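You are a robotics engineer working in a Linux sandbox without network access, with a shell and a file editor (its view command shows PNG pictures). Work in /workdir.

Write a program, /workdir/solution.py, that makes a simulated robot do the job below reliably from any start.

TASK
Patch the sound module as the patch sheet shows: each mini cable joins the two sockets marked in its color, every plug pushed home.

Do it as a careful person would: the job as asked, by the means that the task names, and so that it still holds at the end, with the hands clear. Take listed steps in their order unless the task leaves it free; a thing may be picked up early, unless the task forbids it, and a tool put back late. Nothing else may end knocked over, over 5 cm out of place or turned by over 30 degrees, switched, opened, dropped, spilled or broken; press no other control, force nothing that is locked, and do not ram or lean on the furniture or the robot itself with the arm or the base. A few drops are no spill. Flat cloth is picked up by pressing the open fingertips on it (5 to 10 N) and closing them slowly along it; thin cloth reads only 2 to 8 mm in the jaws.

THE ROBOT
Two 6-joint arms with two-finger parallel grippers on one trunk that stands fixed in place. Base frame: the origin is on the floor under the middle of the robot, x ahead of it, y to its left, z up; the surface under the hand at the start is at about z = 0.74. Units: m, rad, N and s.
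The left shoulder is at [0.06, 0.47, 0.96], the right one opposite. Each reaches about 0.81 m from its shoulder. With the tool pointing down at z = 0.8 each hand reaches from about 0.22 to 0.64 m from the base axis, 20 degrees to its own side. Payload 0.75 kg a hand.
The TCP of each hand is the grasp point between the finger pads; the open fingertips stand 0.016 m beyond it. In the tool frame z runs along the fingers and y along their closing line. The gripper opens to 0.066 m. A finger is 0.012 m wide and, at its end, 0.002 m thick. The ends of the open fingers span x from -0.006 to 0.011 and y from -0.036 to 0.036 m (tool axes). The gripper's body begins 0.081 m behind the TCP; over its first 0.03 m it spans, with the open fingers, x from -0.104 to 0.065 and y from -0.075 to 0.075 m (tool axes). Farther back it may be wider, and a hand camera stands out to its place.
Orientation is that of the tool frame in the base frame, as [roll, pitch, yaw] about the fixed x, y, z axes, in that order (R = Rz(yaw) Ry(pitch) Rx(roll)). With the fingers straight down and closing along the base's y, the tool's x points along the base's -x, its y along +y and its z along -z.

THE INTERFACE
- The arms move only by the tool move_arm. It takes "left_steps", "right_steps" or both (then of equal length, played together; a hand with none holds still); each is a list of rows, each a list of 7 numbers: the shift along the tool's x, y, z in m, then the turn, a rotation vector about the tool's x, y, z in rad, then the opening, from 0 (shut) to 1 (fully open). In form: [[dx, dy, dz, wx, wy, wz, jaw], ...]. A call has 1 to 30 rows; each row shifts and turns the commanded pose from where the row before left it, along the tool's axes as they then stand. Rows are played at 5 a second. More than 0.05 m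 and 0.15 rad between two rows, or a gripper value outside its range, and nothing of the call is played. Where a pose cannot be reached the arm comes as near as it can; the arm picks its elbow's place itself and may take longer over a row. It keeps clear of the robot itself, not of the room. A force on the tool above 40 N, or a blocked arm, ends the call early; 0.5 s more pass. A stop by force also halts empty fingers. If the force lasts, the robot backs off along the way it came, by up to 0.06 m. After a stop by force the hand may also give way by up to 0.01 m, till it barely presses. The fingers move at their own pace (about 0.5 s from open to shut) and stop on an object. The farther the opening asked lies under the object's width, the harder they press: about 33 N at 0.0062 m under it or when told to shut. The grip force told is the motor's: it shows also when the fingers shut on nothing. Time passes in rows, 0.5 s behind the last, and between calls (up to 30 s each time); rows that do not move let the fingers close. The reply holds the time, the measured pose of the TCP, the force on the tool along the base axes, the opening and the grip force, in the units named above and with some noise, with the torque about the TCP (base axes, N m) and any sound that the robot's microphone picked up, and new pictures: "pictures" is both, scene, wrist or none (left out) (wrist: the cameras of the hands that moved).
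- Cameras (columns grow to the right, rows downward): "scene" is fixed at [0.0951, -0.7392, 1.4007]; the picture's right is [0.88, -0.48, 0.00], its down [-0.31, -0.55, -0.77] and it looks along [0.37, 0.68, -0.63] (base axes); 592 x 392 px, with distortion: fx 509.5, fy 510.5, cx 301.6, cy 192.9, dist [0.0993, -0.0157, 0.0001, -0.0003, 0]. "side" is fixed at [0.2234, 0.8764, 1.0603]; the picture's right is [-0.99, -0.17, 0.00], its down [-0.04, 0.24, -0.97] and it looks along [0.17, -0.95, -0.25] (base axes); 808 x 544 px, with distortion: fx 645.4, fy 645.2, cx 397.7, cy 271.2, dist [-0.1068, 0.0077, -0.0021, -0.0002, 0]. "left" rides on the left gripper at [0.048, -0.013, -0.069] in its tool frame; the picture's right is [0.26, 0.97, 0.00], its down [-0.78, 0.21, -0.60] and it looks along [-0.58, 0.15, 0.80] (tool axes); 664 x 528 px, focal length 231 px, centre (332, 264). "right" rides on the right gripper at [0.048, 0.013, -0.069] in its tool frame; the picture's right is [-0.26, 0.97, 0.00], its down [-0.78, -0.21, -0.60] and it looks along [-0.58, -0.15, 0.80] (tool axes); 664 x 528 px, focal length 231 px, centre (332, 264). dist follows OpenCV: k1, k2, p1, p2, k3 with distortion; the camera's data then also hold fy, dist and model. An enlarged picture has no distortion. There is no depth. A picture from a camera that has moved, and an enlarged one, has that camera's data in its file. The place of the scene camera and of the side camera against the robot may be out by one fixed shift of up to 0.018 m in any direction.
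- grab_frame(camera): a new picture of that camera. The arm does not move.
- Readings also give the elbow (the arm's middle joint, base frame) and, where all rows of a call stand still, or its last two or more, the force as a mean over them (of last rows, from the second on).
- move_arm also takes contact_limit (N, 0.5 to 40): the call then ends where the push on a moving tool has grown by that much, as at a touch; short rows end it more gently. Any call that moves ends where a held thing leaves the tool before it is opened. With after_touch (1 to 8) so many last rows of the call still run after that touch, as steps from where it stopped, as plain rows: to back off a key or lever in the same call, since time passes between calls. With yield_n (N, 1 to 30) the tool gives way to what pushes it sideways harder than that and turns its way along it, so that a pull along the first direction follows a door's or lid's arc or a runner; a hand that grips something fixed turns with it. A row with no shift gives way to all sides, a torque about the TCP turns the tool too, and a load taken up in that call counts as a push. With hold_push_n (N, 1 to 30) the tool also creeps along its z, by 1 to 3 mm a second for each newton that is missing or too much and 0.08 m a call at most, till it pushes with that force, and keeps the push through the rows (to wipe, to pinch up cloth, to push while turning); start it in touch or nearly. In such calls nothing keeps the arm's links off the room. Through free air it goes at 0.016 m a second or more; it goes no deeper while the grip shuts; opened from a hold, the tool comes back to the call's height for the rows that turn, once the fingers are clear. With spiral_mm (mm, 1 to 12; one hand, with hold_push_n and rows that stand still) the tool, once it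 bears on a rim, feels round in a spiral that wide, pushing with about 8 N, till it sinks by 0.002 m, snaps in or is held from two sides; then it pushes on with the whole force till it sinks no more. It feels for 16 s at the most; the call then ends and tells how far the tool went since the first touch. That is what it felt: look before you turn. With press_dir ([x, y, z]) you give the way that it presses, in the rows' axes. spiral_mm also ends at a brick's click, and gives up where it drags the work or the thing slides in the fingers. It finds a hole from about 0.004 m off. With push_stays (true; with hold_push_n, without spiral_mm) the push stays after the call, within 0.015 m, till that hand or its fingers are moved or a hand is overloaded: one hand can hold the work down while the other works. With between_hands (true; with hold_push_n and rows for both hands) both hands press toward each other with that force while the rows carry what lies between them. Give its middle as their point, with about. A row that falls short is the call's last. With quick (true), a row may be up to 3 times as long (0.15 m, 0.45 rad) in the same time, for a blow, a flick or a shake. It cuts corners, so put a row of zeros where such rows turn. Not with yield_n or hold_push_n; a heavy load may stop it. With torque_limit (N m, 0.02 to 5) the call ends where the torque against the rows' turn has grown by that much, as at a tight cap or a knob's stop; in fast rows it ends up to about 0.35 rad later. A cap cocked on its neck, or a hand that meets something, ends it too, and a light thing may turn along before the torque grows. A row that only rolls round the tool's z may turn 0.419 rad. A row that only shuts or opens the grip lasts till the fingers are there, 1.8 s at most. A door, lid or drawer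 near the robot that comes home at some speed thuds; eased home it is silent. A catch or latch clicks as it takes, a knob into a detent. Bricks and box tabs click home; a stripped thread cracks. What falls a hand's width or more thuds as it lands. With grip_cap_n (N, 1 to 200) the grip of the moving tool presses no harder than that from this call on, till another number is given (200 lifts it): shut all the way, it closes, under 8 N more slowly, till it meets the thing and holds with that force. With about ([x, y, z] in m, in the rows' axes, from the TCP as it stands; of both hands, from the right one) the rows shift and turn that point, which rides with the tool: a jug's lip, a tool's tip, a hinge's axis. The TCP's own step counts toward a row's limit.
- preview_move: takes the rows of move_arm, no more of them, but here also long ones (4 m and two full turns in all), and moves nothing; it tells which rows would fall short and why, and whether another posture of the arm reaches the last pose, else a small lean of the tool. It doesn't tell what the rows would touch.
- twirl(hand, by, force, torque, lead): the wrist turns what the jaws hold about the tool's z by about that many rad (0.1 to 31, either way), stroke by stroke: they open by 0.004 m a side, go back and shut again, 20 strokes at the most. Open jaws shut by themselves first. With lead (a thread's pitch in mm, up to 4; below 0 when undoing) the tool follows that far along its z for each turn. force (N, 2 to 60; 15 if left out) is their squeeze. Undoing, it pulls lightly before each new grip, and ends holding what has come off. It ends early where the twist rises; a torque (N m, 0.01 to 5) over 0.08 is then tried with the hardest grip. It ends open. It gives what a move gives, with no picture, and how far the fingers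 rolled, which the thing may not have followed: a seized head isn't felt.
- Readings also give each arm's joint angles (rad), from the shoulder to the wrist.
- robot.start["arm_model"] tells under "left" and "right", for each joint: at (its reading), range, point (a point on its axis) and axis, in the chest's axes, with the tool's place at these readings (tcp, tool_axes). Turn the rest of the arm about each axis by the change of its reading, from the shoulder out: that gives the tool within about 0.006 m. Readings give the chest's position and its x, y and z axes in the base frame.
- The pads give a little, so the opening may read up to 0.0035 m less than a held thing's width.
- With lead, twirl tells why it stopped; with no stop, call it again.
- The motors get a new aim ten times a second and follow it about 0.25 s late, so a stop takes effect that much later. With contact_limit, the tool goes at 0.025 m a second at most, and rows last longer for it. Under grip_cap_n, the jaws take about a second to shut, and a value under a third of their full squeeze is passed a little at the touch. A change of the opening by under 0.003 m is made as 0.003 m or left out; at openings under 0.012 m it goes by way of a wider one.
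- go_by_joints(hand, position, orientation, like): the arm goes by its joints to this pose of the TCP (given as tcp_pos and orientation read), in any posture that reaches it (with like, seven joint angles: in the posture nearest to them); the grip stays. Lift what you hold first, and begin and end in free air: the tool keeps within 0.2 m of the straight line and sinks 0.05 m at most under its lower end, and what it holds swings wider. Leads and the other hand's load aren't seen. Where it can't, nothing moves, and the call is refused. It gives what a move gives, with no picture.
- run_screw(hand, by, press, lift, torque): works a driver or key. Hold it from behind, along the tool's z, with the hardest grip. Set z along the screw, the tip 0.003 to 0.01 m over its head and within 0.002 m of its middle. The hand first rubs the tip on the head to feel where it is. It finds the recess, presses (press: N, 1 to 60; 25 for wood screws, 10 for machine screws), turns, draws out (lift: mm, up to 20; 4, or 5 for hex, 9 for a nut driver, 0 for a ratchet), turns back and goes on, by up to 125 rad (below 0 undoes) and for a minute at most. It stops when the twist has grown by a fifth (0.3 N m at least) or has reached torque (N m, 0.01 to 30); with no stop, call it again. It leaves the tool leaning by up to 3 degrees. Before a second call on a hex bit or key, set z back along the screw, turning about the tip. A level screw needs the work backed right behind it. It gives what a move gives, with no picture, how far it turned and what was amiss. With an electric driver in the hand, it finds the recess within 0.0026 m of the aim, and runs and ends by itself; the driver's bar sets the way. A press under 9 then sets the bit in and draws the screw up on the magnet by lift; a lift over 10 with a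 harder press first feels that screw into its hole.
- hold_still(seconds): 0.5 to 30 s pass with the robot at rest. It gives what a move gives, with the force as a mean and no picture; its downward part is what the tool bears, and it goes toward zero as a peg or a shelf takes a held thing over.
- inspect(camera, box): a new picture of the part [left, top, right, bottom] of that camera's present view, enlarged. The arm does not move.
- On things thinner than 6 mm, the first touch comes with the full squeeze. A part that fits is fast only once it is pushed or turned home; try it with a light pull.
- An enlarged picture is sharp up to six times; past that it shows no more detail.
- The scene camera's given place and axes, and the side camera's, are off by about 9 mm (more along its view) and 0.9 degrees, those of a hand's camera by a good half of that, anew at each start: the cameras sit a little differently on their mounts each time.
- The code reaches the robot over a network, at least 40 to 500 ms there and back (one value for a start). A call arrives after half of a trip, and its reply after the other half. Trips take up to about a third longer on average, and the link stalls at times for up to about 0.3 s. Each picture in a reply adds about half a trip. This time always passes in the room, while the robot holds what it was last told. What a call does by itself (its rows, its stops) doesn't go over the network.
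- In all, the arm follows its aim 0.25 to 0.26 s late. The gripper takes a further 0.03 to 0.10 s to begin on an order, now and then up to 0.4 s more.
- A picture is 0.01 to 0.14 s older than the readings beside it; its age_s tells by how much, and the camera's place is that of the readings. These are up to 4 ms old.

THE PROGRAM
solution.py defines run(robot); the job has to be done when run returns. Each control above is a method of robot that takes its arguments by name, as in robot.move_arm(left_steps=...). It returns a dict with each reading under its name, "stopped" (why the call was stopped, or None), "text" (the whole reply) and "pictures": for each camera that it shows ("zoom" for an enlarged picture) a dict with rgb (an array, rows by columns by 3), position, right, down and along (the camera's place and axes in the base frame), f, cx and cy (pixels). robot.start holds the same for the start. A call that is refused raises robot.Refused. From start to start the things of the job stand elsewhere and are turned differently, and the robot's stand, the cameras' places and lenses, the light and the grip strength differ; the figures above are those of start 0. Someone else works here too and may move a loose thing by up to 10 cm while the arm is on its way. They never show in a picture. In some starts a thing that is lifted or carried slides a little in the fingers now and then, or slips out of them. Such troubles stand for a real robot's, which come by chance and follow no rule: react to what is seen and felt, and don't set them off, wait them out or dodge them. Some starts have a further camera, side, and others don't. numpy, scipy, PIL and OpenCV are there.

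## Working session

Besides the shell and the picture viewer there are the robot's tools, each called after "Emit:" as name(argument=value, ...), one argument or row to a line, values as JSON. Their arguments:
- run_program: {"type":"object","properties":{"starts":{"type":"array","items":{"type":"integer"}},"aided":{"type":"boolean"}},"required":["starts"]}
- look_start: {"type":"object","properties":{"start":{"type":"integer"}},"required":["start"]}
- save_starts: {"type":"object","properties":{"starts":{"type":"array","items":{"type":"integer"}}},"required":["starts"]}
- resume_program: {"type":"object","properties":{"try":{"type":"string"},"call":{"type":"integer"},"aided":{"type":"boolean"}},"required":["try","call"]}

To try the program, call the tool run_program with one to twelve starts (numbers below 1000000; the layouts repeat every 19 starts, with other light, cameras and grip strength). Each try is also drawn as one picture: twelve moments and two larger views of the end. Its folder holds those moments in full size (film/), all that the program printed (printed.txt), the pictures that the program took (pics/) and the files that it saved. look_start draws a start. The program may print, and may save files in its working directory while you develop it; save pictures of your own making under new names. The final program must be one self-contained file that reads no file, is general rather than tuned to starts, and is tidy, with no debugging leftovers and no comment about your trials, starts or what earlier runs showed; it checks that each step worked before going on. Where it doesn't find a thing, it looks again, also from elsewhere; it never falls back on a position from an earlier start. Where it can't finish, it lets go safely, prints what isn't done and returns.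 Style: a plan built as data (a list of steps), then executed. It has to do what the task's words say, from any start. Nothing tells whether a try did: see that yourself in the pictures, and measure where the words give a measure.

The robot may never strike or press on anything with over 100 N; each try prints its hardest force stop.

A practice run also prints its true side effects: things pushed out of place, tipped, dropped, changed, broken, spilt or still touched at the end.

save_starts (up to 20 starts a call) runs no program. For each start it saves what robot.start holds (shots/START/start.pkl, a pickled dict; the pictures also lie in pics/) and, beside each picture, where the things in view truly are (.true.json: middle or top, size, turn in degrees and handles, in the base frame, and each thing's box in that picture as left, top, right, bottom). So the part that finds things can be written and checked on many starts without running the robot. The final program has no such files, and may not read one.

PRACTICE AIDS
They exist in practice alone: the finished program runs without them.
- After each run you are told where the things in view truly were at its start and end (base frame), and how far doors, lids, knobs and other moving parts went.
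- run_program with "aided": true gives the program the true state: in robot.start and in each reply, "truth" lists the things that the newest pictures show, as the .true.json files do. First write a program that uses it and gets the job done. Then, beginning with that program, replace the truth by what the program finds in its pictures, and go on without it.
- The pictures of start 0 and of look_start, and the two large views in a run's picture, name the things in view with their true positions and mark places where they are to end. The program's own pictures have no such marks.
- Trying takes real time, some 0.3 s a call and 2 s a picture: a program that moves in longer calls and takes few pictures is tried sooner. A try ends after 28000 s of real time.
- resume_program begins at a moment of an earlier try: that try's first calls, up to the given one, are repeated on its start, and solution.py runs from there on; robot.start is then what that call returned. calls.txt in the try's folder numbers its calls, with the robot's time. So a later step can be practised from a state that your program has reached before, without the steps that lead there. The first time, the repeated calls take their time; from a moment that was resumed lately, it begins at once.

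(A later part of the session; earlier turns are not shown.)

```bash
cd /workdir && cat src/a_geometry.py src/b_arm.py src/c_picture.py src/e_plug.py
```

```text
import collections
import contextlib
import functools
import itertools
import re

import cv2
import numpy as np
from scipy.spatial.transform import Rotation

HANDS = ("left", "right")
OTHER = {"left": "right", "right": "left"}
SIDE = {"left": 1, "right": -1}
X, Y, Z = np.eye(3)
DEG = np.pi / 180


class Trouble(Exception):
    """A step did not have its effect."""


# ------------------------------------------------------------------ geometry

def length(v):
    return np.linalg.norm(v, axis=-1)


def unit(v):
    return v / np.maximum(length(v), 1e-12)[..., None]


def frame(rotation=np.eye(3), position=(0, 0, 0)):
    """A 4 x 4 pose, or a stack of them."""
    stack = np.broadcast_shapes(np.shape(rotation)[:-2], np.shape(position)[:-1])
    pose = np.zeros(stack + (4, 4))
    pose[..., :3, :3], pose[..., :3, 3], pose[..., 3, 3] = rotation, position, 1
    return pose


def shift(vector):
    return frame(position=vector)


def inverse(pose):
    return np.linalg.inv(pose)


def carry(pose, points):
    """Points given in a frame, expressed in that frame's parent."""
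    return np.asarray(points) @ pose[:3, :3].T + pose[:3, 3]


def rotation(vector):
    vector = np.asarray(vector, float)
    matrices = Rotation.from_rotvec(vector.reshape(-1, 3)).as_matrix()
    return matrices.reshape(vector.shape + (3,))


def about(axis, angle):
    return rotation(np.multiply.outer(angle, axis))


def rotation_vector(pose):
    return Rotation.from_matrix(pose[..., :3, :3]).as_rotvec()


def aligning(a, b):
    """The smallest rotation that takes direction a to direction b."""
    normal = np.cross(a, b) + 1e-9 * X
    return rotation(unit(normal) * np.arctan2(length(normal), np.dot(a, b)))


def blend(a, b, parts):
    """Poses at the given parts of the straight way from pose a to pose b."""
    turn = np.multiply.outer(parts, rotation_vector(inverse(a) @ b))
    way = np.multiply.outer(parts, b[:3, 3] - a[:3, 3])
    return frame(a[:3, :3] @ rotation(turn), a[:3, 3] + way)


def attitude(heading, pitch, roll=0.0):
    """Tool axes: fingers raised from straight down by pitch, toward heading."""
    return about(Z, heading) @ about(Y, np.pi - pitch) @ about(Z, roll)


def combinations(*choices):
    """One flat array for each list of choices, covering all their combinations."""
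    return [grid.ravel() for grid in np.meshgrid(*choices, indexing="ij")]


def retracted(pose, distance):
    return pose @ shift(-distance * Z)


def level(direction):
    return unit(direction * (1, 1, 0))


# ---------------------------------------------------------------------- arms

UPPER_ARM, FOREARM, HAND = np.hypot(0.3, 0.06), 0.3, 0.2
ELBOW_OFFSET = np.arctan2(0.06, 0.3)
# Working ranges: the elbow and the wrist stay bent, away from their singularities.
JOINT_LOW = np.array([-2.6, -1.5, ELBOW_OFFSET + 0.3, -2.95, 0.25, -2.95])
JOINT_HIGH = np.array([2.6, 1.17, 2.9, 2.95, 2.1, 2.95])
# How far friction lets each joint rest behind its command, and how that grows with each metre of reach.
JOINT_PLAY = np.array([0.0025, 0.0085, 0.0075, 0.003, 0.004, 0.003])
LOAD_PLAY = np.array([0, 0.023, 0, 0, 0, 0])
JOINT_STIFFNESS = np.array([160, 215, 440, 52, 110, 50])
SHOULDER, WRIST = np.array([0, 1, 0, 0, 0, 0]), np.array([0, 0, 0, 1, 1, 1])
FULL_OPENING = 0.066
FINGER_END, FINGER_MIDDLE = 0.016, 0.0045
BODY_SPHERES = 10


def hand_spheres(side, opening):
    """Spheres (x, y, z, radius) that cover a hand, in its tool frame: first its body, then its fingers."""
    spheres = [(0, 0, -0.14, 0.04), (0, 0, -0.19, 0.036),
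               (0.054, -0.014 * side, -0.078, 0.016), (0.036, -0.013 * side, -0.092, 0.012),
               (-0.087, 0, -0.116, 0.026), (-0.05, 0, -0.118, 0.022)]
    spheres += [(0, y, -0.103, 0.027) for y in (-0.052, -0.018, 0.018, 0.052)]
    for z, radius in ((0.012, 0.004), (0.002, 0.007), (-0.012, 0.011), (-0.032, 0.017), (-0.058, 0.023)):
        aside = opening / 2 + 0.7 * radius - 0.002
        spheres += [(FINGER_MIDDLE, sign * aside, z, radius) for sign in (-1, 1)]
    return np.array(spheres)


class Arm:
    """One arm's kinematics and its latest readings."""

    def __init__(self, name, start):
        self.name, self.side = name, SIDE[name]
        self.shoulder = np.array(start["chest position"]) + (0.06, 0.47 * self.side, 0)
        self.lead, self.looseness = np.zeros(6), np.ones(6)
        self.jaw = 1.0
        self.grip = None
        self.read(start)
        self.lens = Picture(start["pictures"][name])
        self.mount = inverse(self.pose) @ self.lens.pose
        self.home = self.solve(frame(attitude(-0.5 * self.side, 25 * DEG), (0.3, 0.24 * self.side, 1.1)))[0]

    def read(self, reply):
        turn = Rotation.from_euler("xyz", reply[self.name + "_orientation"])
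        self.pose = frame(turn.as_matrix(), reply[self.name + "_tcp_pos"])
        self.joints = self.solve(self.pose)[0]
        self.opening = reply[self.name + "_opening"]
        self.force = np.array(reply[self.name + "_wrist_force"])  # DEV

    def links(self, joints):
        """The tool's pose and the elbow's place for joint angles."""
        q = np.moveaxis(joints, -1, 0)
        waist = about(Z, q[0])
        upper, fore = waist @ about(Y, q[1] + ELBOW_OFFSET), waist @ about(Y, q[1] + q[2])
        tool = fore @ about(Z, q[3]) @ about(Y, q[4]) @ about(Z, q[5])
        elbow = self.shoulder + UPPER_ARM * upper[..., 2]
        return frame(tool, elbow + FOREARM * fore[..., 2] + HAND * tool[..., 2]), elbow

    def solve(self, pose):
        """Joint angles for a tool pose, and their least margin (negative: out of reach)."""
        wrist = pose[..., :3, 3] - HAND * pose[..., :3, 2] - self.shoulder
        cosine = (length(wrist) ** 2 - UPPER_ARM ** 2 - FOREARM ** 2) / (2 * UPPER_ARM * FOREARM)
        bend = np.arccos(np.clip(cosine, -1, 1))
        waist = np.arctan2(wrist[..., 1], wrist[..., 0])
        lean = (np.arctan2(length(wrist[..., :2]), wrist[..., 2])
                - np.arctan2(FOREARM * np.sin(bend), UPPER_ARM + FOREARM * np.cos(bend)))
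        w = about(Y, -lean - bend) @ about(Z, -waist) @ pose[..., :3, :3]
        joints = np.stack([waist, lean - ELBOW_OFFSET, bend + ELBOW_OFFSET,
                           np.arctan2(w[..., 1, 2], w[..., 0, 2]),
                           np.arccos(np.clip(w[..., 2, 2], -1, 1)),
                           np.arctan2(w[..., 2, 1], -w[..., 2, 0])], -1)
        return joints, np.minimum(joints - JOINT_LOW, JOINT_HIGH - joints).min(-1)

    def spheres(self, joints, opening=None):
        """Centres and radii of spheres that cover the hand and the arm."""
        pose, elbow = self.links(joints)
        hand = hand_spheres(self.side, self.opening if opening is None else opening)
        centres = hand[:, :3] @ np.swapaxes(pose[..., :3, :3], -1, -2) + pose[..., None, :3, 3]
        wrist = pose[..., :3, 3] - HAND * pose[..., :3, 2]
        arm = [wrist + (elbow - wrist) * part for part in (0.2, 0.4, 0.6, 0.8, 1)]
        return np.concatenate([centres, np.stack(arm, -2)], -2), np.r_[hand[:, 3], [0.04] * len(arm)]

    def play(self, joints):
        reach = UPPER_ARM * np.sin(joints[1] + ELBOW_OFFSET) + FOREARM * np.sin(joints[1] + joints[2])
        return (JOINT_PLAY + LOAD_PLAY * reach) * self.looseness

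    def aims(self, track):
        """Joint commands for a track, from the present one on: each joint is led by its play."""
        aims, lead = [self.joints + self.lead], self.lead
        for before, joints in zip([self.joints, *track], track):
            lead = np.clip(lead + 10 * (joints - before), -self.play(joints), self.play(joints))
            aims.append(joints + lead)
        return np.array(aims)

    def follow(self, before, aims):
        """Tell from where a free move has ended how far each joint's command now leads it."""
        errors, play, joints = np.linspace(-0.05, 0.05, 101)[:, None], self.play(self.joints), before
        moved, leads = self.joints - before, (aims[0] - before, aims[-1] - self.joints)
        if 0.004 < abs(moved[1]) < 0.3 and leads[0][1] * np.sign(moved[1]) < -0.8 * play[1] and leads[1][1] * moved[1] > 0:
            # The shoulder has turned back, which shows how much play it has.
            ratio = abs(leads[1] - leads[0])[1] / (2 * play[1])
            self.looseness[1] = np.clip(self.looseness[1] * np.clip(ratio, 0.7, 1.3) ** 0.3, 0.7, 1.2)
        for aim in aims:
            joints = np.clip(joints, aim + errors - play, aim + errors + play)
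        best = ((abs(joints - self.joints) - 0.002).clip(0) + 0.3 * abs(errors)).argmin(0)
        self.lead = aims[-1] + errors[best, 0] - self.joints

    def slopes(self, point):
        """How a point of the tool, given in its frame, moves with each joint: one row a joint."""
        places = self.links(self.joints + 1e-6 * np.eye(7, 6))[0][:, :3] @ (*point, 1)
        return (places[:6] - places[6]) / 1e-6

    def give(self, force):
        """How far the joints give way when the tool exerts a force."""
        return self.slopes((0, 0, 0)) @ force / JOINT_STIFFNESS

    def steps(self, track):
        """Shifts and turns, in the tool's axes, from each pose of a joint track to the next."""
        poses = self.links(track)[0]
        steps = inverse(poses[:-1]) @ poses[1:]
        return np.c_[steps[:, :3, 3], rotation_vector(steps)]


# ------------------------------------------------------------------ pictures

# Colours as (log red/green, log blue/green).
COLOURS = {"green": (-0.29, -0.42), "yellow": (0.28, -1.12), "red": (1.0, -0.26),
           "purple": (0.38, 0.35), "blue": (-0.15, 0.19), "orange": (0.7, -0.9)}
BACKGROUND = [(0.04, -0.05), (0.12, -0.22), (0.26, -0.48), (0.38, -0.62), (0.47, -0.5), (0.3, -0.25), (0, -0.25)]


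def sample(image, pixels):
    """The image's values at pixel positions of any array shape."""
    shape = pixels.shape[:-1]
    grid = np.clip(pixels, -1e4, 1e4).astype(np.float32).reshape(-1, shape[-1], 2)
    values = cv2.remap(image, grid[..., 0], grid[..., 1], cv2.INTER_LINEAR, borderMode=cv2.BORDER_REPLICATE)
    return values.reshape(shape + image.shape[2:])


def blur(image, sigma):
    return cv2.GaussianBlur(image.astype(np.float32), (0, 0), sigma)


def peaks(scores, offsets):
    """For each row of scores: the offset of its peak, between samples, and the peak's height."""
    k = np.clip(scores.argmax(1), 1, len(offsets) - 2)
    before, top, after = (scores[np.arange(len(k)), k + i] for i in (-1, 0, 1))
    part = np.clip(0.5 * (before - after) / np.minimum(before - 2 * top + after, -1e-9), -1, 1)
    return offsets[k] + part * (offsets[1] - offsets[0]), top


def colour_tables():
    """For each colour, a table from chroma (50 cells a unit, 0 in the middle) to likeness, 0 to 1."""
    chroma = np.stack(np.meshgrid(*[np.arange(-100, 101) / 50] * 2), -1)[:, :, None]
    gaps = {name: length(chroma - np.outer((0.8, 1, 1.2), colour)).min(2) for name, colour in COLOURS.items()}
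    background = length(chroma - BACKGROUND).min(2)
    rivals = {name: np.min([background] + [gaps[other] for other in gaps if other != name], 0) for name in gaps}
    return {name: np.clip(0.5 + 1.1 * (rivals[name] - gaps[name]) / (rivals[name] + gaps[name]), 0, 1).astype(np.float32)
            for name in gaps}


COLOUR_TABLES = colour_tables()


class Picture:
    """A hand camera's picture, with its pinhole model and its pose in the base frame."""

    def __init__(self, data):
        self.rgb, self.focus = data["rgb"], data["f"]
        self.centre = np.array([data["cx"], data["cy"]]) - 0.5
        self.size = np.array(self.rgb.shape[1::-1])
        axes = Rotation.from_matrix(np.transpose([data["right"], data["down"], data["along"]]))
        self.pose = frame(axes.as_matrix(), data["position"])
        self.smooth = blur(self.rgb, 0.8) + 12
        self.level = 0.5 * (self.smooth.min(2) + self.smooth.mean(2))
        self.hidden = np.zeros(self.level.shape, np.uint8)

    def pixel(self, points):
        return points[..., :2] / np.maximum(points[..., 2:], 1e-4) * self.focus + self.centre

    def ray(self, pixels):
        slope = (pixels - self.centre) / self.focus
        return unit(np.concatenate([slope, np.ones_like(slope[..., :1])], -1))

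    def slope(self, points, across):
        """How far points move across the picture, in given directions, per metre of their shift."""
        depth = points[:, 2:]
        return np.c_[across, -(across * points[:, :2]).sum(1, keepdims=True) / depth] * self.focus / depth

    def shows(self, pixels, border=1):
        return ((pixels >= border) & (pixels <= self.size - 1 - border)).all(-1)

    def hide(self, corners):
        """Mark what lies behind the hull of these points as hidden."""
        cv2.fillConvexPoly(self.hidden, cv2.convexHull(self.pixel(corners).round().astype(np.int32)), 1)

    def clear(self, pixels):
        return sample(self.hidden, pixels) == 0

    def likeness(self, colour):
        """How much each pixel looks like this colour, from 0 to 1."""
        chroma = np.log(self.smooth[..., ::2] / self.smooth[..., 1:2])
        return sample(COLOUR_TABLES[colour], 100 + 50 * chroma)


# --------------------------------------------------------------------- plugs
# A plug's frame has its origin at the pin's tip and its z along the pin, away from the cable.

PIN, BARREL_END, PLUG_END = 0.014, 0.040, 0.050
PIN_RADIUS, BARREL_RADIUS = 0.00175, 0.0055
PLUG_MIDDLE = 0.027


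def plug_frame(point, axis, back=0.0):
    """The frame of a plug whose axis passes through point, so far back from its tip."""
    return frame(aligning(Z, axis), point + back * axis)


def on_axis(plug, back):
    return plug[:3, 3] - np.multiply.outer(back, plug[:3, 2])


def near_rim(plug, eye):
    """The point of the barrel's front rim that is nearest to the eye."""
    middle = on_axis(plug, PIN)
    return middle + BARREL_RADIUS * np.cross(plug[:3, 2], unit(np.cross(eye - middle, plug[:3, 2])))


def plug_radius(back):
    return np.interp(back, (0, 0.0025, PIN, PIN + 1e-6, BARREL_END, BARREL_END + 1e-6, PLUG_END, PLUG_END + 1e-6),
                     (0.001, PIN_RADIUS, PIN_RADIUS, BARREL_RADIUS, BARREL_RADIUS, 0.0045, 0.0028, PIN_RADIUS))


SIDE_BACKS = np.r_[np.linspace(0.0152, 0.0388, 12), np.linspace(0.0415, 0.0488, 4), np.linspace(0.0035, 0.011, 4)]
RIM_ANGLES = np.array([-60, -50, -40, -30, 30, 40, 50, 60]) * DEG
ON_PIN = np.r_[np.tile(SIDE_BACKS < PIN, 2), np.zeros(len(RIM_ANGLES), bool)]
ON_RIM = np.arange(len(ON_PIN)) >= 2 * len(SIDE_BACKS)


def plug_outline(plug, inner=False):
    """Points of a plug's silhouette, seen from the origin, and their outward directions.

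    They lie on both sides and on the front rim; inner asks for the rim's near arc, which
    lies inside the silhouette when the front face shows.
    """
    tip, axis = plug[:3, 3], plug[:3, 2]
    side = unit(np.cross(axis, tip))
    near = np.cross(axis, side)
    radius = plug_radius(SIDE_BACKS)[:, None]
    lean = radius / abs(tip @ near)
    points = [on_axis(plug, SIDE_BACKS) + radius * (sign * side * np.sqrt(1 - lean.clip(0, 1) ** 2) + lean * near)
              for sign in (-1, 1)]
    rim = on_axis(plug, PIN)
    bulge = near if inner or rim @ axis > 0 else -near
    points.append(rim + BARREL_RADIUS * (np.outer(np.sin(RIM_ANGLES), side) + np.outer(np.cos(RIM_ANGLES), bulge)))
    return np.vstack(points), np.repeat([-side, side, axis], [len(part) for part in points], 0)


def find_tip(picture, plug):
    """The pixel of the middle of the pin's tip, from its chamfered outline; None unless that is plain to see."""
    axis, side = plug[:3, 2], unit(np.cross(plug[:3, 2], plug[:3, 3]))
    near = np.cross(axis, side)
    backs, signs = combinations(np.array([0.0004, 0.001, 0.0016, 0.0022, 0.003]), (-1, 1))
    points = np.vstack([on_axis(plug, backs) + np.outer(signs * plug_radius(backs), side),
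                        plug[:3, 3] + np.outer((-0.0005, 0, 0.0005), side) + 0.0009 * np.sign(plug[:3, 3] @ axis) * near])
    ways = np.vstack([np.outer(signs, side) + 0.3 * axis, [axis] * 3])
    onward, aside = np.linspace(-0.0034, 0.0034, 35), np.linspace(-0.0008, 0.0008, 9)
    points = points + np.outer(onward, axis)[:, None, None] + np.outer(aside, side)[:, None]
    inner, outer = (sample(picture.smooth, picture.pixel(points + sign * 0.0003 * ways)) for sign in (-1, 1))
    contrast = np.sqrt(length(inner - outer) / length(inner)).clip(0, 0.6).mean(2)
    (onward,), (strength,) = peaks(contrast.max(1)[None], onward)
    (aside,), _ = peaks(contrast.max(0)[None], aside)
    seen = picture.pixel(plug[:3, 3] + onward * axis + aside * side)
    find_tip.last = onward, strength, contrast.max(1)  # DEV
    return seen if strength > 0.35 and abs(onward) < 0.003 and picture.shows(seen, 3) else None


def nudged(plug, step):
    """The plug shifted by step[:3] and turned about its middle by step[3:]."""
    return plug_frame(on_axis(plug, PLUG_MIDDLE) + step[:3], unit(plug[:3, 2] + plug[:3, :2] @ step[3:]), PLUG_MIDDLE)


def fit_plug(picture, likeness, plug, plane, slack, whole):
    """Fit a plug's silhouette to the picture: its frame in the camera and the share that matches.

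    The plug is expected in the plane z = 0 of the given frame, within slack (metres, radians).
    Unless it is seen whole, the tip of its pin is not looked for.
    """
    offsets, steps = np.linspace(-1, 1, 33), np.diag([1e-5] * 3 + [1e-3] * 2)
    for reach in (0.005, 0.003, 0.0015, 0.001, 0.0008):
        points, ways = plug_outline(plug)
        if not points[:, 2].min() > 0.03:
            return plug, 0
        seen, scale = picture.pixel(points), picture.focus / points[:, 2].mean()
        outward = unit(picture.pixel(points + 1e-4 * ways) - seen)[:, None]
        span, step = max(reach * scale, 2.5), max(reach * scale / 16, 0.7)
        lines = np.array([picture.pixel(plug_outline(plug, True)[0]), seen])[:, :, None] + outward * span * offsets[:, None]
        inner, outer = (sample(picture.smooth, lines + sign * step * outward) for sign in (-1, 1))
        contrast = np.sqrt(length(inner - outer) / length(inner).mean(2, keepdims=True)).mean(0)
        inner, outer = (sample(likeness, line + sign * (step + 1.8) * outward) for line, sign in zip(lines, (-1, 1)))
        gate = np.where(ON_PIN[:, None], 0.5 * (reach < 0.002), np.clip(inner - 0.7 * outer, 0, 0.7) / 0.7)
        offset, strength = peaks(contrast * gate * (1 - 0.3 * offsets ** 2), offsets)
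        shown = picture.shows(seen, 3) & picture.clear(seen)
        found, sharp = seen + outward[:, 0] * (offset * span)[:, None], shown & (strength > 0.08)
        noise = 0.25 + 0.00004 * scale
        tip = find_tip(picture, plug) if whole and reach < 0.0012 and scale > 2000 else None

        def misses(plug):
            across = ((picture.pixel(plug_outline(plug)[0]) - found) * outward[:, 0]).sum(1)
            height = (on_axis(plug, PLUG_MIDDLE) - plane[:3, 3]) @ plane[:3, 2]
            beyond = np.zeros(2) if tip is None else picture.pixel(plug[:3, 3]) - tip
            return np.r_[across / noise, beyond / noise, height / slack[0], plug[:3, 2] @ plane[:3, 2] / slack[1]]

        for narrowing in (1, 0.5, 0.25, 0.15):
            miss = misses(plug)
            slopes = np.transpose([(misses(nudged(plug, step)) - miss) / step.max() for step in steps])
            width = max(1.5, 0.6 * span * narrowing / noise)
            weight = np.r_[sharp * np.where(ON_PIN, 0.15, 0.3) / (1 + (miss[:-4] / width) ** 2) ** 2, 0.6, 0.6, 1, 1]
            pull = slopes.T * weight * (1 if reach < 0.002 else np.r_[np.full(len(sharp), width ** -2), 1, 1, 1, 1])
            plug = nudged(plug, -np.linalg.solve(pull @ slopes + np.diag([1e4] * 3 + [10] * 2), pull @ miss))
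    hits = sharp & (abs(misses(plug)[:-4]) < 3)
    fit_plug.last = found, hits, shown, tip  # DEV
    if (hits & ON_RIM).sum() < 3 or (hits & ~ON_PIN).sum() < 14:
        return plug, 0
    return plug, hits[~ON_PIN].sum() / shown[~ON_PIN].sum()


@functools.cache
def plug_template(angle, cell):
    """Weights that reward a plug's colour on its body and punish it around; centred on its middle."""
    half = int(0.034 / cell) + 1
    x, y = (np.indices((6 * half + 3,) * 2) - (3 * half + 1)) * cell / 3
    back = PLUG_MIDDLE - x * np.cos(angle) - y * np.sin(angle)
    aside = abs(y * np.cos(angle) - x * np.sin(angle))
    body = (back > PIN) & (back < 0.058) & (aside < plug_radius(back))
    around = (back > 0.005) & (back < 0.058) & (aside < 0.0095) & ((back < PIN - 0.001) | (aside > plug_radius(back) + 0.001))
    weights = (body / body.sum() - around / around.sum()).astype(np.float32)
    return 9 * cv2.resize(weights, (2 * half + 1,) * 2, interpolation=cv2.INTER_AREA)


def spot_plugs(picture, likeness, plane, spread, swing, scales):
    """Rough frames of plug-shaped patches in a plane, the likeliest first.

    They lie within spread of the plane's origin and point within swing of its x.
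    """
    cell = 0.0014
    axis = np.arange(-spread - 0.035, spread + 0.035, cell)
    x, y = np.meshgrid(axis, axis, indexing="ij")
    points = carry(plane, np.stack([x, y, 0 * x], -1))
    pixels = picture.pixel(points)
    soft = blur(likeness, max(0.3, 0.4 * cell * picture.focus / length(plane[:3, 3])))
    flat = sample(soft, pixels) * picture.shows(pixels) * (np.hypot(x, y) < spread + 0.035)
    rows, columns = np.nonzero(blur(flat, 2) > 0.55)
    if not len(rows):
        return []
    window = np.s_[max(0, rows.min() - 25):rows.max() + 25, max(0, columns.min() - 25):columns.max() + 25]
    flat, points = flat[window], points[window]
    angles = np.arange(-swing, swing + 0.01, 12 * DEG)
    kinds = list(itertools.product(angles, scales))
    scores = np.array([cv2.filter2D(flat, -1, plug_template(angle, cell / scale)) for angle, scale in kinds])
    best = scores.max(0)
    tops = np.argwhere((best == cv2.dilate(best, np.ones((13, 13)))) & (best > 0.33))
    plugs = []
    for i, j in tops[np.argsort(-best[tuple(tops.T)])[:4]]:
        angle, scale = kinds[scores[:, i, j].argmax()]
        plugs.append(plug_frame(points[i, j] / scale, plane[:3, :3] @ about(Z, angle)[:, 0], PLUG_MIDDLE))
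    return plugs
```

```bash
cd /workdir && cat src/h_survey.py src/k_job.py src/l_run.py dev/hook.py dev/d1.py exp/mock.py; sed -n '/def peck/,/def enter/p' src_026/j_socket.py
```

```text
# ------------------------------------------------------------- finding things

def levelled(camera, board, slope=0.0):
    """A board's pose in the base frame, with the tilt error of the camera's pose taken out."""
    seen = camera @ board
    up = seen[:3, :3] @ (np.sin(slope), 0, np.cos(slope))
    return shift(camera[:3, 3]) @ frame(aligning(up, Z)) @ shift(-camera[:3, 3]) @ seen


def plugs_in(picture, colour, plane, spread, swing, scales, slack, whole=False):
    """Plugs of a colour in a picture, as frames in the base frame; plane is where to expect them."""
    likeness, plane = picture.likeness(colour), inverse(picture.pose) @ plane
    fits = [fit_plug(picture, likeness, plug, plane, slack, whole)
            for plug in spot_plugs(picture, likeness, plane, spread, swing, scales)]
    return [picture.pose @ plug for plug, share in sorted(fits, key=lambda fit: -fit[1])
            if share > 0.58 and abs(carry(inverse(plane), on_axis(plug, PLUG_MIDDLE))[2]) < 0.055 + slack[0]]


class Survey:
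    """Finds the module, the sheet and the loose cables with the hands' cameras."""

    def __init__(self, rig):
        self.rig, self.world, self.arms = rig, rig.world, rig.arms
        self.lying = {}

    def view(self, arm, target, distance, pitch=0.0):
        """Joints that point the hand at a target from a distance, near the wished pitch."""
        turns, tilts, rolls, ways = combinations(np.arange(-90, 91, 15) * DEG, np.arange(-15, 46, 7.5) * DEG,
                                                 np.arange(-90, 91, 30) * DEG, distance * np.array([1, 1.2, 1.45]))
        poses = frame(attitude(turns, pitch + tilts, rolls), target) @ shift(np.outer(-ways, Z) - 0.02 * X)
        wished = attitude(0, pitch)
        costs = 3 * length(poses[:, :3, 2] - wished[:, 2]) + length(poses[:, :3, 0] - wished[:, 0]) + 2 * ways / distance
        return self.rig.cheapest(arm, poses, costs, "a view", room=0.06)

    def find_module(self):
        """Find the panel from above, and see where each camera sits on its hand."""
        guess, panels, unseen = shift((0.43, 0, PANEL_Z)), [], list(self.arms)
        for pitch, x in ((8, 0.32), (-5, 0.3), (25, 0.34), (15, 0.26)):
            self.rig.route({arm: arm.solve(frame(attitude(0, pitch * DEG), (x, 0.13 * arm.side, 1.1)))[0]
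                            for arm in self.arms})
            for arm in self.arms:
                picture = self.rig.look(arm)
                mount = find_mount(picture, arm.mount, arm.opening) if arm in unseen else None
                if mount is not None:
                    arm.mount = mount
                    unseen.remove(arm)
                camera = arm.pose @ arm.mount
                panel = PANEL.find(picture, inverse(camera) @ guess, 0.17)
                if panel is not None:
                    panels.append(levelled(camera, panel))
            if len(panels) >= 2 and not unseen:
                break
        if unseen or not panels or np.ptp(panels, axis=0)[:3, 3].max() > 0.06:
            raise Trouble("the module was not seen clearly")
        self.world.place_panel(panels)

    def read_sheet(self):
        """Find the sheet behind the module and read which sockets each colour joins."""
        guess = frame(about(Y, -SHEET_SLOPE), self.world.panel[:3, 3] + (0.22, 0, 0.135))
        self.world.sheet = guess @ shift(0.04 * Z)
        for arm in sorted(self.arms, key=lambda arm: -arm.side * guess[1, 3]) * 2:
            other = self.rig.other(arm)
            self.rig.route({arm: self.view(arm, guess[:3, 3], 0.36, 60 * DEG), other: other.home})
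            picture = self.rig.look(arm, guess[:3, 3] - 0.02 * Z, 0.46)
            sheet = SHEET.find(picture, inverse(picture.pose) @ guess, 0.13)
            if sheet is None:
                continue
            guess = levelled(picture.pose, sheet, SHEET_SLOPE)
            guess[2, 3] = TABLE_Z - SHEET_FOOT * np.sin(SHEET_SLOPE)
            self.world.sheet = guess
            discs = picture.pixel(carry(sheet, SHEET.dots[:, None] + 0.004 * about(Z, np.arange(6))[..., 0]))
            if not (picture.shows(discs) & picture.clear(discs)).all():
                continue
            shares = {colour: sample(picture.likeness(colour), discs).mean(1) for colour in COLOURS}
            wiring = {colour: [socket for socket, part in zip(SOCKETS, share) if part > 0.6]
                      for colour, share in shares.items() if share.max() > 0.6}
            if wiring and all(len(sockets) == 2 for sockets in wiring.values()):
                self.world.wiring = wiring
                return
        raise Trouble("the patch sheet could not be read")

    def places(self):
        """Places to search: beside the module first, then all around it and on it."""
        return [carry(self.world.panel, (x, y, TABLE_Z - PANEL_Z))
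                for x, y in ((-0.05, 0.3), (-0.05, -0.3), (-0.15, 0.2), (-0.15, -0.2), (-0.15, 0), (0.08, 0.27),
                             (0.08, -0.27), (-0.14, 0.42), (-0.14, -0.42), (0.03, 0.45), (0.03, -0.45), (0, 0.08), (0, -0.08))]

    def note_plugs(self, picture, colour, place, spread, scales):
        """The plugs of a colour that lie around a place; remembers where they are."""
        plane = shift([*place[:2], TABLE_Z + 0.008])
        plugs = plugs_in(picture, colour, plane, spread, np.pi, scales, (0.015, 0.15))[:2]
        if plugs:
            self.lying[colour] = np.mean([on_axis(plug, PLUG_MIDDLE) for plug in plugs], 0)
        return plugs

    def find_cables(self):
        """Look at the table on both sides of the module and note where the plugs lie."""
        places = dict(zip(self.arms, self.places()))
        self.rig.route({arm: self.view(arm, place, 0.3, 5 * DEG) for arm, place in places.items()})
        for arm, place in places.items():
            picture = self.rig.look(arm, place, 0.46)
            for colour in self.world.wiring:
                self.note_plugs(picture, colour, place, 0.24, (1,))

    def search(self, colour):
        """Look for a cable where it fell or last lay, then all around; yields pictures and the plugs in them."""
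        known = [self.rig.dropped.pop(colour, None), self.lying.get(colour)]
        for place in [place for place in known if place is not None] + self.places():
            place = np.array([*place[:2], TABLE_Z])
            arm = min(self.arms, key=lambda arm: length(place - arm.shoulder))
            other = self.rig.other(arm)
            over_module = (abs(carry(inverse(self.world.panel), place)[:2]) < (0.13, 0.19)).all()
            arm.jaw, other.jaw, arm.grip, other.grip = 1.0, 1.0, None, None
            self.rig.route({arm: self.view(arm, place, 0.22 if over_module else 0.15), other: other.home})
            picture = self.rig.look(arm, place, 0.26)
            plugs = self.note_plugs(picture, colour, place, 0.16, (1, 1.2))
            if plugs:
                yield picture, plugs


# -------------------------------------------------------------------- the job

Step = collections.namedtuple("Step", "subject action arguments", defaults=[()])
PATIENCE = 8


class Job:
    """Builds the plan from the present state of things, and anew after every trouble."""

    def __init__(self, robot):
        self.world = World()
        self.rig = Rig(robot, self.world)
        self.arms = self.rig.arms
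        self.survey = Survey(self.rig)
        self.handling = Handling(self.rig, self.survey)
        self.patching = Patching(self.rig, self.handling)
        self.troubles = collections.Counter()

    def cable_steps(self, colour):
        """The steps that are left for one cable."""
        patching, sockets = self.patching, self.world.wiring[colour]
        if self.world.seated.issuperset(sockets):
            return []
        ends = patching.share_out(sockets)
        held = [end for end in ends if end.arm.grip and end.arm.grip.colour == colour]
        entered = [end for end in ends if end.socket in self.world.entered]
        steps = []
        if not all(end in entered or (end in held and patching.ready(end)) for end in ends):
            if entered:
                steps = [(patching.hover, ends)] * (entered[0] not in held) + [(patching.draw_out, entered.pop())]
            elif not held:
                steps = [(self.handling.pick, colour)]
            steps.append((patching.take_ends, ends))
        if not all(end in entered and end in held for end in ends):
            steps.append((patching.hover, ends))
        steps += [(patching.enter, end) for end in ends if end not in entered]
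        steps += [(patching.push_home, end) for end in ends[::-1] if end not in entered or end.socket not in self.world.seated]
        return [Step(colour, action, arguments) for action, *arguments in steps]

    def plan(self):
        """The steps that are left; what has given too much trouble is left out."""
        if not self.patching.order:
            steps = [Step("survey", action) for action in
                     (self.survey.find_module, self.survey.read_sheet, self.survey.find_cables, self.patching.choose_order)]
        else:
            steps = [step for colour in self.patching.order for step in self.cable_steps(colour)]
        return [step for step in steps if self.troubles[step.subject] < PATIENCE]

    def recover(self, subject):
        """Get the hands clear of whatever went wrong, and see what they still hold."""
        for arm in self.arms:
            low = arm.pose[2, 3] < PANEL_Z + 0.07
            if arm.grip and not arm.grip.socket:
                self.rig.set_jaw(arm, 0, grip_cap_n=200)
                if low:
                    self.rig.straight(arm, shift(0.04 * Z) @ arm.pose, pace=0.35)
                self.handling.see_grip(arm)
            elif not arm.grip and (low or arm.jaw == 0 or self.rig.other(arm).grip):
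                self.rig.set_jaw(arm, max(NARROW, arm.opening), grip_cap_n=200)
                self.rig.withdraw(arm, 0.06)
        if self.troubles[subject] >= PATIENCE:
            self.handling.lay_down()

    def perform(self, steps):
        """Carry steps out till one goes wrong."""
        for step in steps:
            self.rig.whim = 0.3 * min(self.troubles[step.subject], 4)
            try:
                step.action(*step.arguments)
            except (Trouble, self.rig.robot.Refused) as trouble:
                print(f"{step.subject}: {trouble}")
                self.troubles[step.subject] += 1
                for _ in range(3):
                    with contextlib.suppress(Trouble, self.rig.robot.Refused):
                        return self.recover(step.subject)
                return

    def finish(self):
        """Let go of everything, park the hands and tell what is not done."""
        self.perform([Step("parking", self.handling.lay_down)])
        for arm in self.arms:
            arm.grip, arm.jaw = None, 1.0
        self.perform([Step("parking", self.rig.route, ({arm: arm.home for arm in self.arms},))])
        if not self.world.wiring:
            print("Not done: the module and its patch sheet could not be made out.")
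        for colour, sockets in self.world.wiring.items():
            if not all(socket in self.world.seated for socket in sockets):
                print(f"Not done: the {colour} cable is not patched.")


def run(robot):
    job = Job(robot)
    while plan := job.plan():
        job.perform(plan)
    job.finish()
import pickle, traceback, time, sys, os
np.set_printoptions(precision=4, suppress=True, linewidth=190)
import builtins
def print(*a, **k):
    with open('out.txt', 'a') as f: builtins.print(*a, file=f, **k)
def snapshot(job):
    return dict(world=dict(vars(job.world)), lying=dict(job.survey.lying), order=job.patching.order, panel_seen={a.name: v for a, v in job.patching.panel_seen.items()}, dropped=dict(job.rig.dropped),
                arms=[{k: (dict(vars(v)) if k == 'grip' and v else v) for k, v in vars(a).items() if k != 'lens'} for a in job.arms])
class Spy:
    def __init__(s, robot, n=0, start=None):
        s.r, s.n, s.job, s.start, s.Refused, s.t, s.cpu = robot, n, None, start or robot.start, robot.Refused, 0, 0
        pickle.dump(s.start, open('start.pkl', 'wb'))
    def __getattr__(s, name):
        def f(**kw):
            s.n += 1
            r = getattr(s.r, name)(**kw)
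            if 'time' in r: s.t = r['time']
            if s.job:
                pickle.dump(dict(n=s.n, t=s.t, name=name, kw=kw, text=r['text'], truth=r.get('truth'), **snapshot(s.job)), open('log.pkl', 'ab'))
            if 'heard' in r['text']: print('   HEARD', s.n, r['text'][r['text'].index('heard'):][:60].split('\n')[0])
            if 'out of reach' in r['text']: print('   SHORT', s.n, r['text'][r['text'].index('out of reach'):][45:150].split('\n')[0])
            if r.get('stopped'): print('   STOPPED', s.n, r['stopped'][:200])
            return r
        return f
def traced(obj, spy, names):
    for name in names:
        def wrap(f, name=name):
            def g(*a, **k):
                print(f'[{spy.n} t={spy.t:.0f} cpu={time.process_time():.0f} w={time.strftime("%H:%M:%S")}] {name}', *[(x.arm.name, x.socket, round(float(x.hold.angle) / DEG)) if isinstance(x, End) else getattr(x, 'name', x) for x in a[:1] if isinstance(x, (str, End, Arm))])
                return f(*a, **k)
            return g
        if hasattr(obj, name): setattr(obj, name, wrap(getattr(obj, name)))
STEPS = ['pick', 'take_hanging', 'hover', 'spread', 'enter', 'push_home', 'draw_out', 'recover', 'finish', 'lay_down', 'check']
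def spied(spy):
    job = spy.job = Job(spy)
    for o in (job, job.handling, job.patching): traced(o, spy, STEPS)
    return job
def fresh(robot): return spied(Spy(robot))
def resumed(robot, run, n):
    d = '/workdir/runs/' + run + '/'
    job = spied(Spy(robot, n, pickle.load(open(d + 'start.pkl', 'rb'))))
    f = open(d + 'log.pkl', 'rb'); out = open('log.pkl', 'ab')
    while True:
        try: e = pickle.load(f)
        except EOFError: break
        if e['n'] > n: break
        pickle.dump(e, out)
    out.close()
    vars(job.world).update(e['world']); job.survey.lying = e['lying']; job.patching.order = e['order']; job.patching.panel_seen = {a: e['panel_seen'][a.name] for a in job.arms if a.name in (e['panel_seen'] or {})}
    for a, v in zip(job.arms, e['arms']):
        vars(a).update(v)
        if a.grip: g = Grip(None, None); vars(g).update(a.grip); a.grip = g
        if 'left_tcp_pos' in robot.start: a.read(robot.start)
    return job
def tb(): print(''.join(traceback.format_exception(sys.exc_info()[1], limit=-4))[-1200:])
def run(robot):
    job = fresh(robot)
    try:
        while (plan := job.plan()) and job.troubles.total() < 4:
            job.perform(plan)
        job.finish()
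    except Exception: tb()
import sys; sys.path.insert(0,'/workdir/exp')
import core, pickle, time, traceback, numpy as np
from core import *
np.set_printoptions(precision=3, suppress=True, linewidth=190)
LAY=pickle.load(open('/workdir/exp/lay.pkl','rb'))
< truncated lines 285-298 >
...wrist_force':[0,0,0]})
        return r
    def note(s,k,v):
        if v<s.worst.get(k,(9,))[0]: s.worst[k]=(round(float(v),3),s.step,s.info)
    def move_arm(s,**kw):
        n=max(len(kw.get(a.name+'_steps',[])) for a in s.arms); assert 1<=n<=30,n
        pressing=sys._getframe(2).f_code.co_name=='press'
        for i in range(n):
            for a in s.arms:
                if a.name+'_steps' in kw:
                    row=np.array(kw[a.name+'_steps'][i]); assert length(row[:3])<=.05 and length(row[3:6])<=.15 and 0<=row[6]<=1,(row,s.step)
                    s.cmd[a.name]=s.cmd[a.name]@frame(rotation(row[3:6]),row[:3]); q,m=a.solve(s.cmd[a.name])
                    a.joints=np.clip(a.joints,q-a.play(q),q+a.play(q)); a.opening=row[6]*.066 or .0095
                    s.info=(a.name,[sys._getframe(k).f_code.co_name for k in (2,3,4)],i,n,q.round(2).tolist()); s.note('margin',m)
                    if not pressing and s.job.world.panel is not None:
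                        g=s.job.world.gaps(a,a.joints)
                        if 'pick' not in s.step: s.note('table',g[0])
                        s.note('deck',g[1:4].min()); s.note('module',g[4:6].min())
                        if len(g)>7: s.note('plugs',g[6:-1].min() if a.opening<.02 else 1)
                        if len(g)>6: s.note('sheet',g[-1])
            s.note('arms',gap_between(s.arms,[a.joints for a in s.arms]))
            s.band_step()
        s.tick(n/5+0.8)
        return s.reply('snap' if pressing and n==7 else '')
    def band_step(s):
        J=s.job; G=[a.grip for a in J.arms]; col=[g.colour for g in G if g]
        if not col or not BAND: s.band=None; return
        plugs=[]
        for a,g in zip(s.arms,G):
            if g: plugs.append(a.links(a.joints)[0]@g.plug)
            else:
                k=[k for k in J.world.seated if J.world.entered[k]==col[0]]
                if not k: s.band=None; return
                plugs.append(plug_frame(J.world.socket(k[0]),-Z,PIN))
        E=np.array([on_axis(p,PLUG_END+.012) for p in plugs]); S=[a.spheres(a.joints) for a in s.arms]
        C=np.vstack([c for c,r in S]); R=np.hstack([r for c,r in S])+.001
        if s.band is None: s.band=np.linspace(E[0],E[1],40); s.prev=(E,C)
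        E0,C0=s.prev; n=int(max(abs(C-C0).max(),abs(E-E0).max())/.002)+2; B=s.band
        for f in np.linspace(0,1,n+1)[1:]:
            c=C0+(C-C0)*f; B[[0,-1]]=E0+(E-E0)*f
            for it in range(3):
                for _ in range(2): B[1:-1]=(B[:-2]+B[2:]+B[1:-1])/3
                d=B[1:-1,None]-c; l=length(d); B[1:-1]+=(d/l[...,None]*(R-l).clip(0)[...,None]).sum(1)
            w=np.r_[0,np.cumsum(length(np.diff(B,axis=0)))]; B=np.transpose([np.interp(np.linspace(0,w[-1],40),w,x) for x in B.T])
        s.band=B; s.prev=(E,C); need=w[-1]+.024; s.needs.setdefault(s.step,[]).append(round(need*1000))
        if not (s.info[1][1]=='straight' and s.info[1][2]=='take_hanging'): s.note('-need',-need)
    def grab_frame(s,camera): pass
    def hold_still(s,seconds): s.tick(seconds+.3); return s.reply()
class Pic:
    def __init__(s,pose): s.pose=pose
    def likeness(s,c): return np.zeros((8,8),np.float32)
    def pixel(s,p): return p[...,:2]*0
def trial(n,seed=0):
    rng=np.random.default_rng(n+100*seed); L=LAY[n]; robot=Fake(n); job=robot.job=Job(robot)
    def look(arm,target=None,size=0):
        robot.tick(.4)
        if target is not None:
            px=arm.lens.pixel(carry(inverse(arm.pose@arm.mount),target)); robot.note('view',min(px.min(),(arm.lens.size-px).min())/1000)
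        return Pic(arm.pose@arm.mount)
    job.rig.look=look
    PANEL.find=lambda p,g,s,m=(): inverse(p.pose)@L['panel']; PANEL.last=(0,0,0); core.find_mount=lambda p,m,o: m
    def read_sheet():
        guess=frame(about(Y,-SHEET_SLOPE),job.world.panel[:3,3]+(0.22,0,0.135)); job.world.sheet=guess@shift(0.04*Z)
        arm=sorted(job.arms,key=lambda arm:-arm.side*guess[1,3])[0]; other=job.rig.other(arm)
        job.rig.route({arm:job.survey.view(arm,guess[:3,3],0.36,60*DEG),other:other.home}); job.world.sheet=L['sheet']; job.world.wiring=WIRING
    job.survey.read_sheet=read_sheet
    lying={c:[plug_frame(np.array(p),about(Z,np.radians(y-90))[:,0],0.025) for p,y in v.items()] for c,v in L['plugs'].items()}
    for c in WIRING: lying.setdefault(c,[plug_frame(np.array([.38,-.4,.745]),-X,.025)])
    hang={}
    def plugs_in(picture,colour,plane,spread,*a):
        holders=[a for a in job.arms if a.grip]
        if 'draw_out' in robot.step or 'push_home' in robot.step: return [plug_frame(job.world.socket(k),-Z,PIN) for k in WIRING[colour]]
        if holders:
            if 0 not in hang or length(hang[0][:3,2]-plane[:3,0])>1e-3: hang[0]=plug_frame(plane[:3,3]+rng.normal(size=3)*(.025,.025,.005)*(1 if spread>.05 else .4),unit(-Z+rng.normal(size=3)*.12),PLUG_MIDDLE)
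            return [hang[0]]
        return [p for p in lying[colour] if length(on_axis(p,PLUG_MIDDLE)[:2]-plane[:2,3])<spread+.01]
    core.plugs_in=plugs_in
    def fit_grip(arm,picture):
        g=arm.grip
        if not hasattr(g,'seen'): g.seen=1; g.sightings=[0]; g.plug=plug_frame(on_axis(g.plug,.033),unit(g.plug[:3,2]+(.03,0,-.03)+rng.normal(size=3)*(.03,.1,.03)),.033+rng.normal()*.0015)
        return True
    core.fit_grip=fit_grip
    t0=time.process_time()
    def named(step):
        def f(*a):
            robot.step=f"{step.action.__name__} {step.subject} "+' '.join(f'{e.arm.name[0]}{e.socket}{round(float(e.hold.angle)/DEG)}' for e in a[:1] if isinstance(e,End))
            if V: print(robot.step)
            step.action(*a)
        return step._replace(action=f)
    while plan:=job.plan(): job.perform([named(s) for s in plan])
    robot.step='finish'; job.finish()
    print(n,'seated',len(job.world.seated),'t',round(robot.t),'cpu',round(time.process_time()-t0),dict(job.troubles),''.join(c[0] for c in job.patching.order))
    lim=dict(margin=-.03,table=.005,deck=.01,module=.001,plugs=.003,sheet=.01,arms=.02,view=.03); lim["-need"]=-.28
    print('    ',{k:v for k,v in robot.worst.items() if v[0]<lim[k]})
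    if V: print(*[f'{k} {v[::2]}' for k,v in robot.needs.items() if max(v)>275],sep='\n')
    return robot
Arm.give=lambda s,f: np.zeros(6)
if __name__=='__main__':
    for n in [int(a) for a in sys.argv[1:] if a.isdigit()] or range(19):
        try: r=trial(n)
        except Exception: print(n,traceback.format_exc(limit=-3))
    print({k:round(v) for k,v in r.times.items()})
    def peck(self, arm, socket, aim):
        """Aim the tip with the wrist, then lower it with the shoulder alone: joints that rest add no play."""
        for left in range(5, -1, -1):
            way = aim - self.pin(arm, socket)[:3, 3]
            tip, rear = ((arm.slopes(point) @ self.world.panel[:3, :3]).T for point in on_axis(arm.grip.plug, np.array([0, 0.003])))
            turns = np.linalg.lstsq(np.vstack([tip * (SHOULDER + WRIST), (rear - tip) * WRIST]), np.r_[way, 0, 0, 0], rcond=None)[0]
            down = SHOULDER / -tip[2, 1]
            miss, height = way + tip @ down * way[2], min(-way[2], -tip[2, 1] * turns[1])
            print('      aim', (miss[:2] * 1e3).round(1), round(height * 1e3, 1), (turns * 1e3).round(1))  # DEV
            if not left or (height > 0.004 and length(miss) < 0.0008):
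                break
            self.rig.nudge(arm, down * (height - HOVER) if height < 0.004 else turns * WRIST)
            self.see_pin(arm, socket)
        q = arm.joints  # DEV
        self.rig.nudge(arm, down * (FREE_DEPTH - way[2]), free=False)
        print('      peck', ((arm.joints - q) * 1e3).round(1), (arm.lead * 1e3).round(1))  # DEV
        return self.see_pin(arm, socket)

    def enter(self, end):
```

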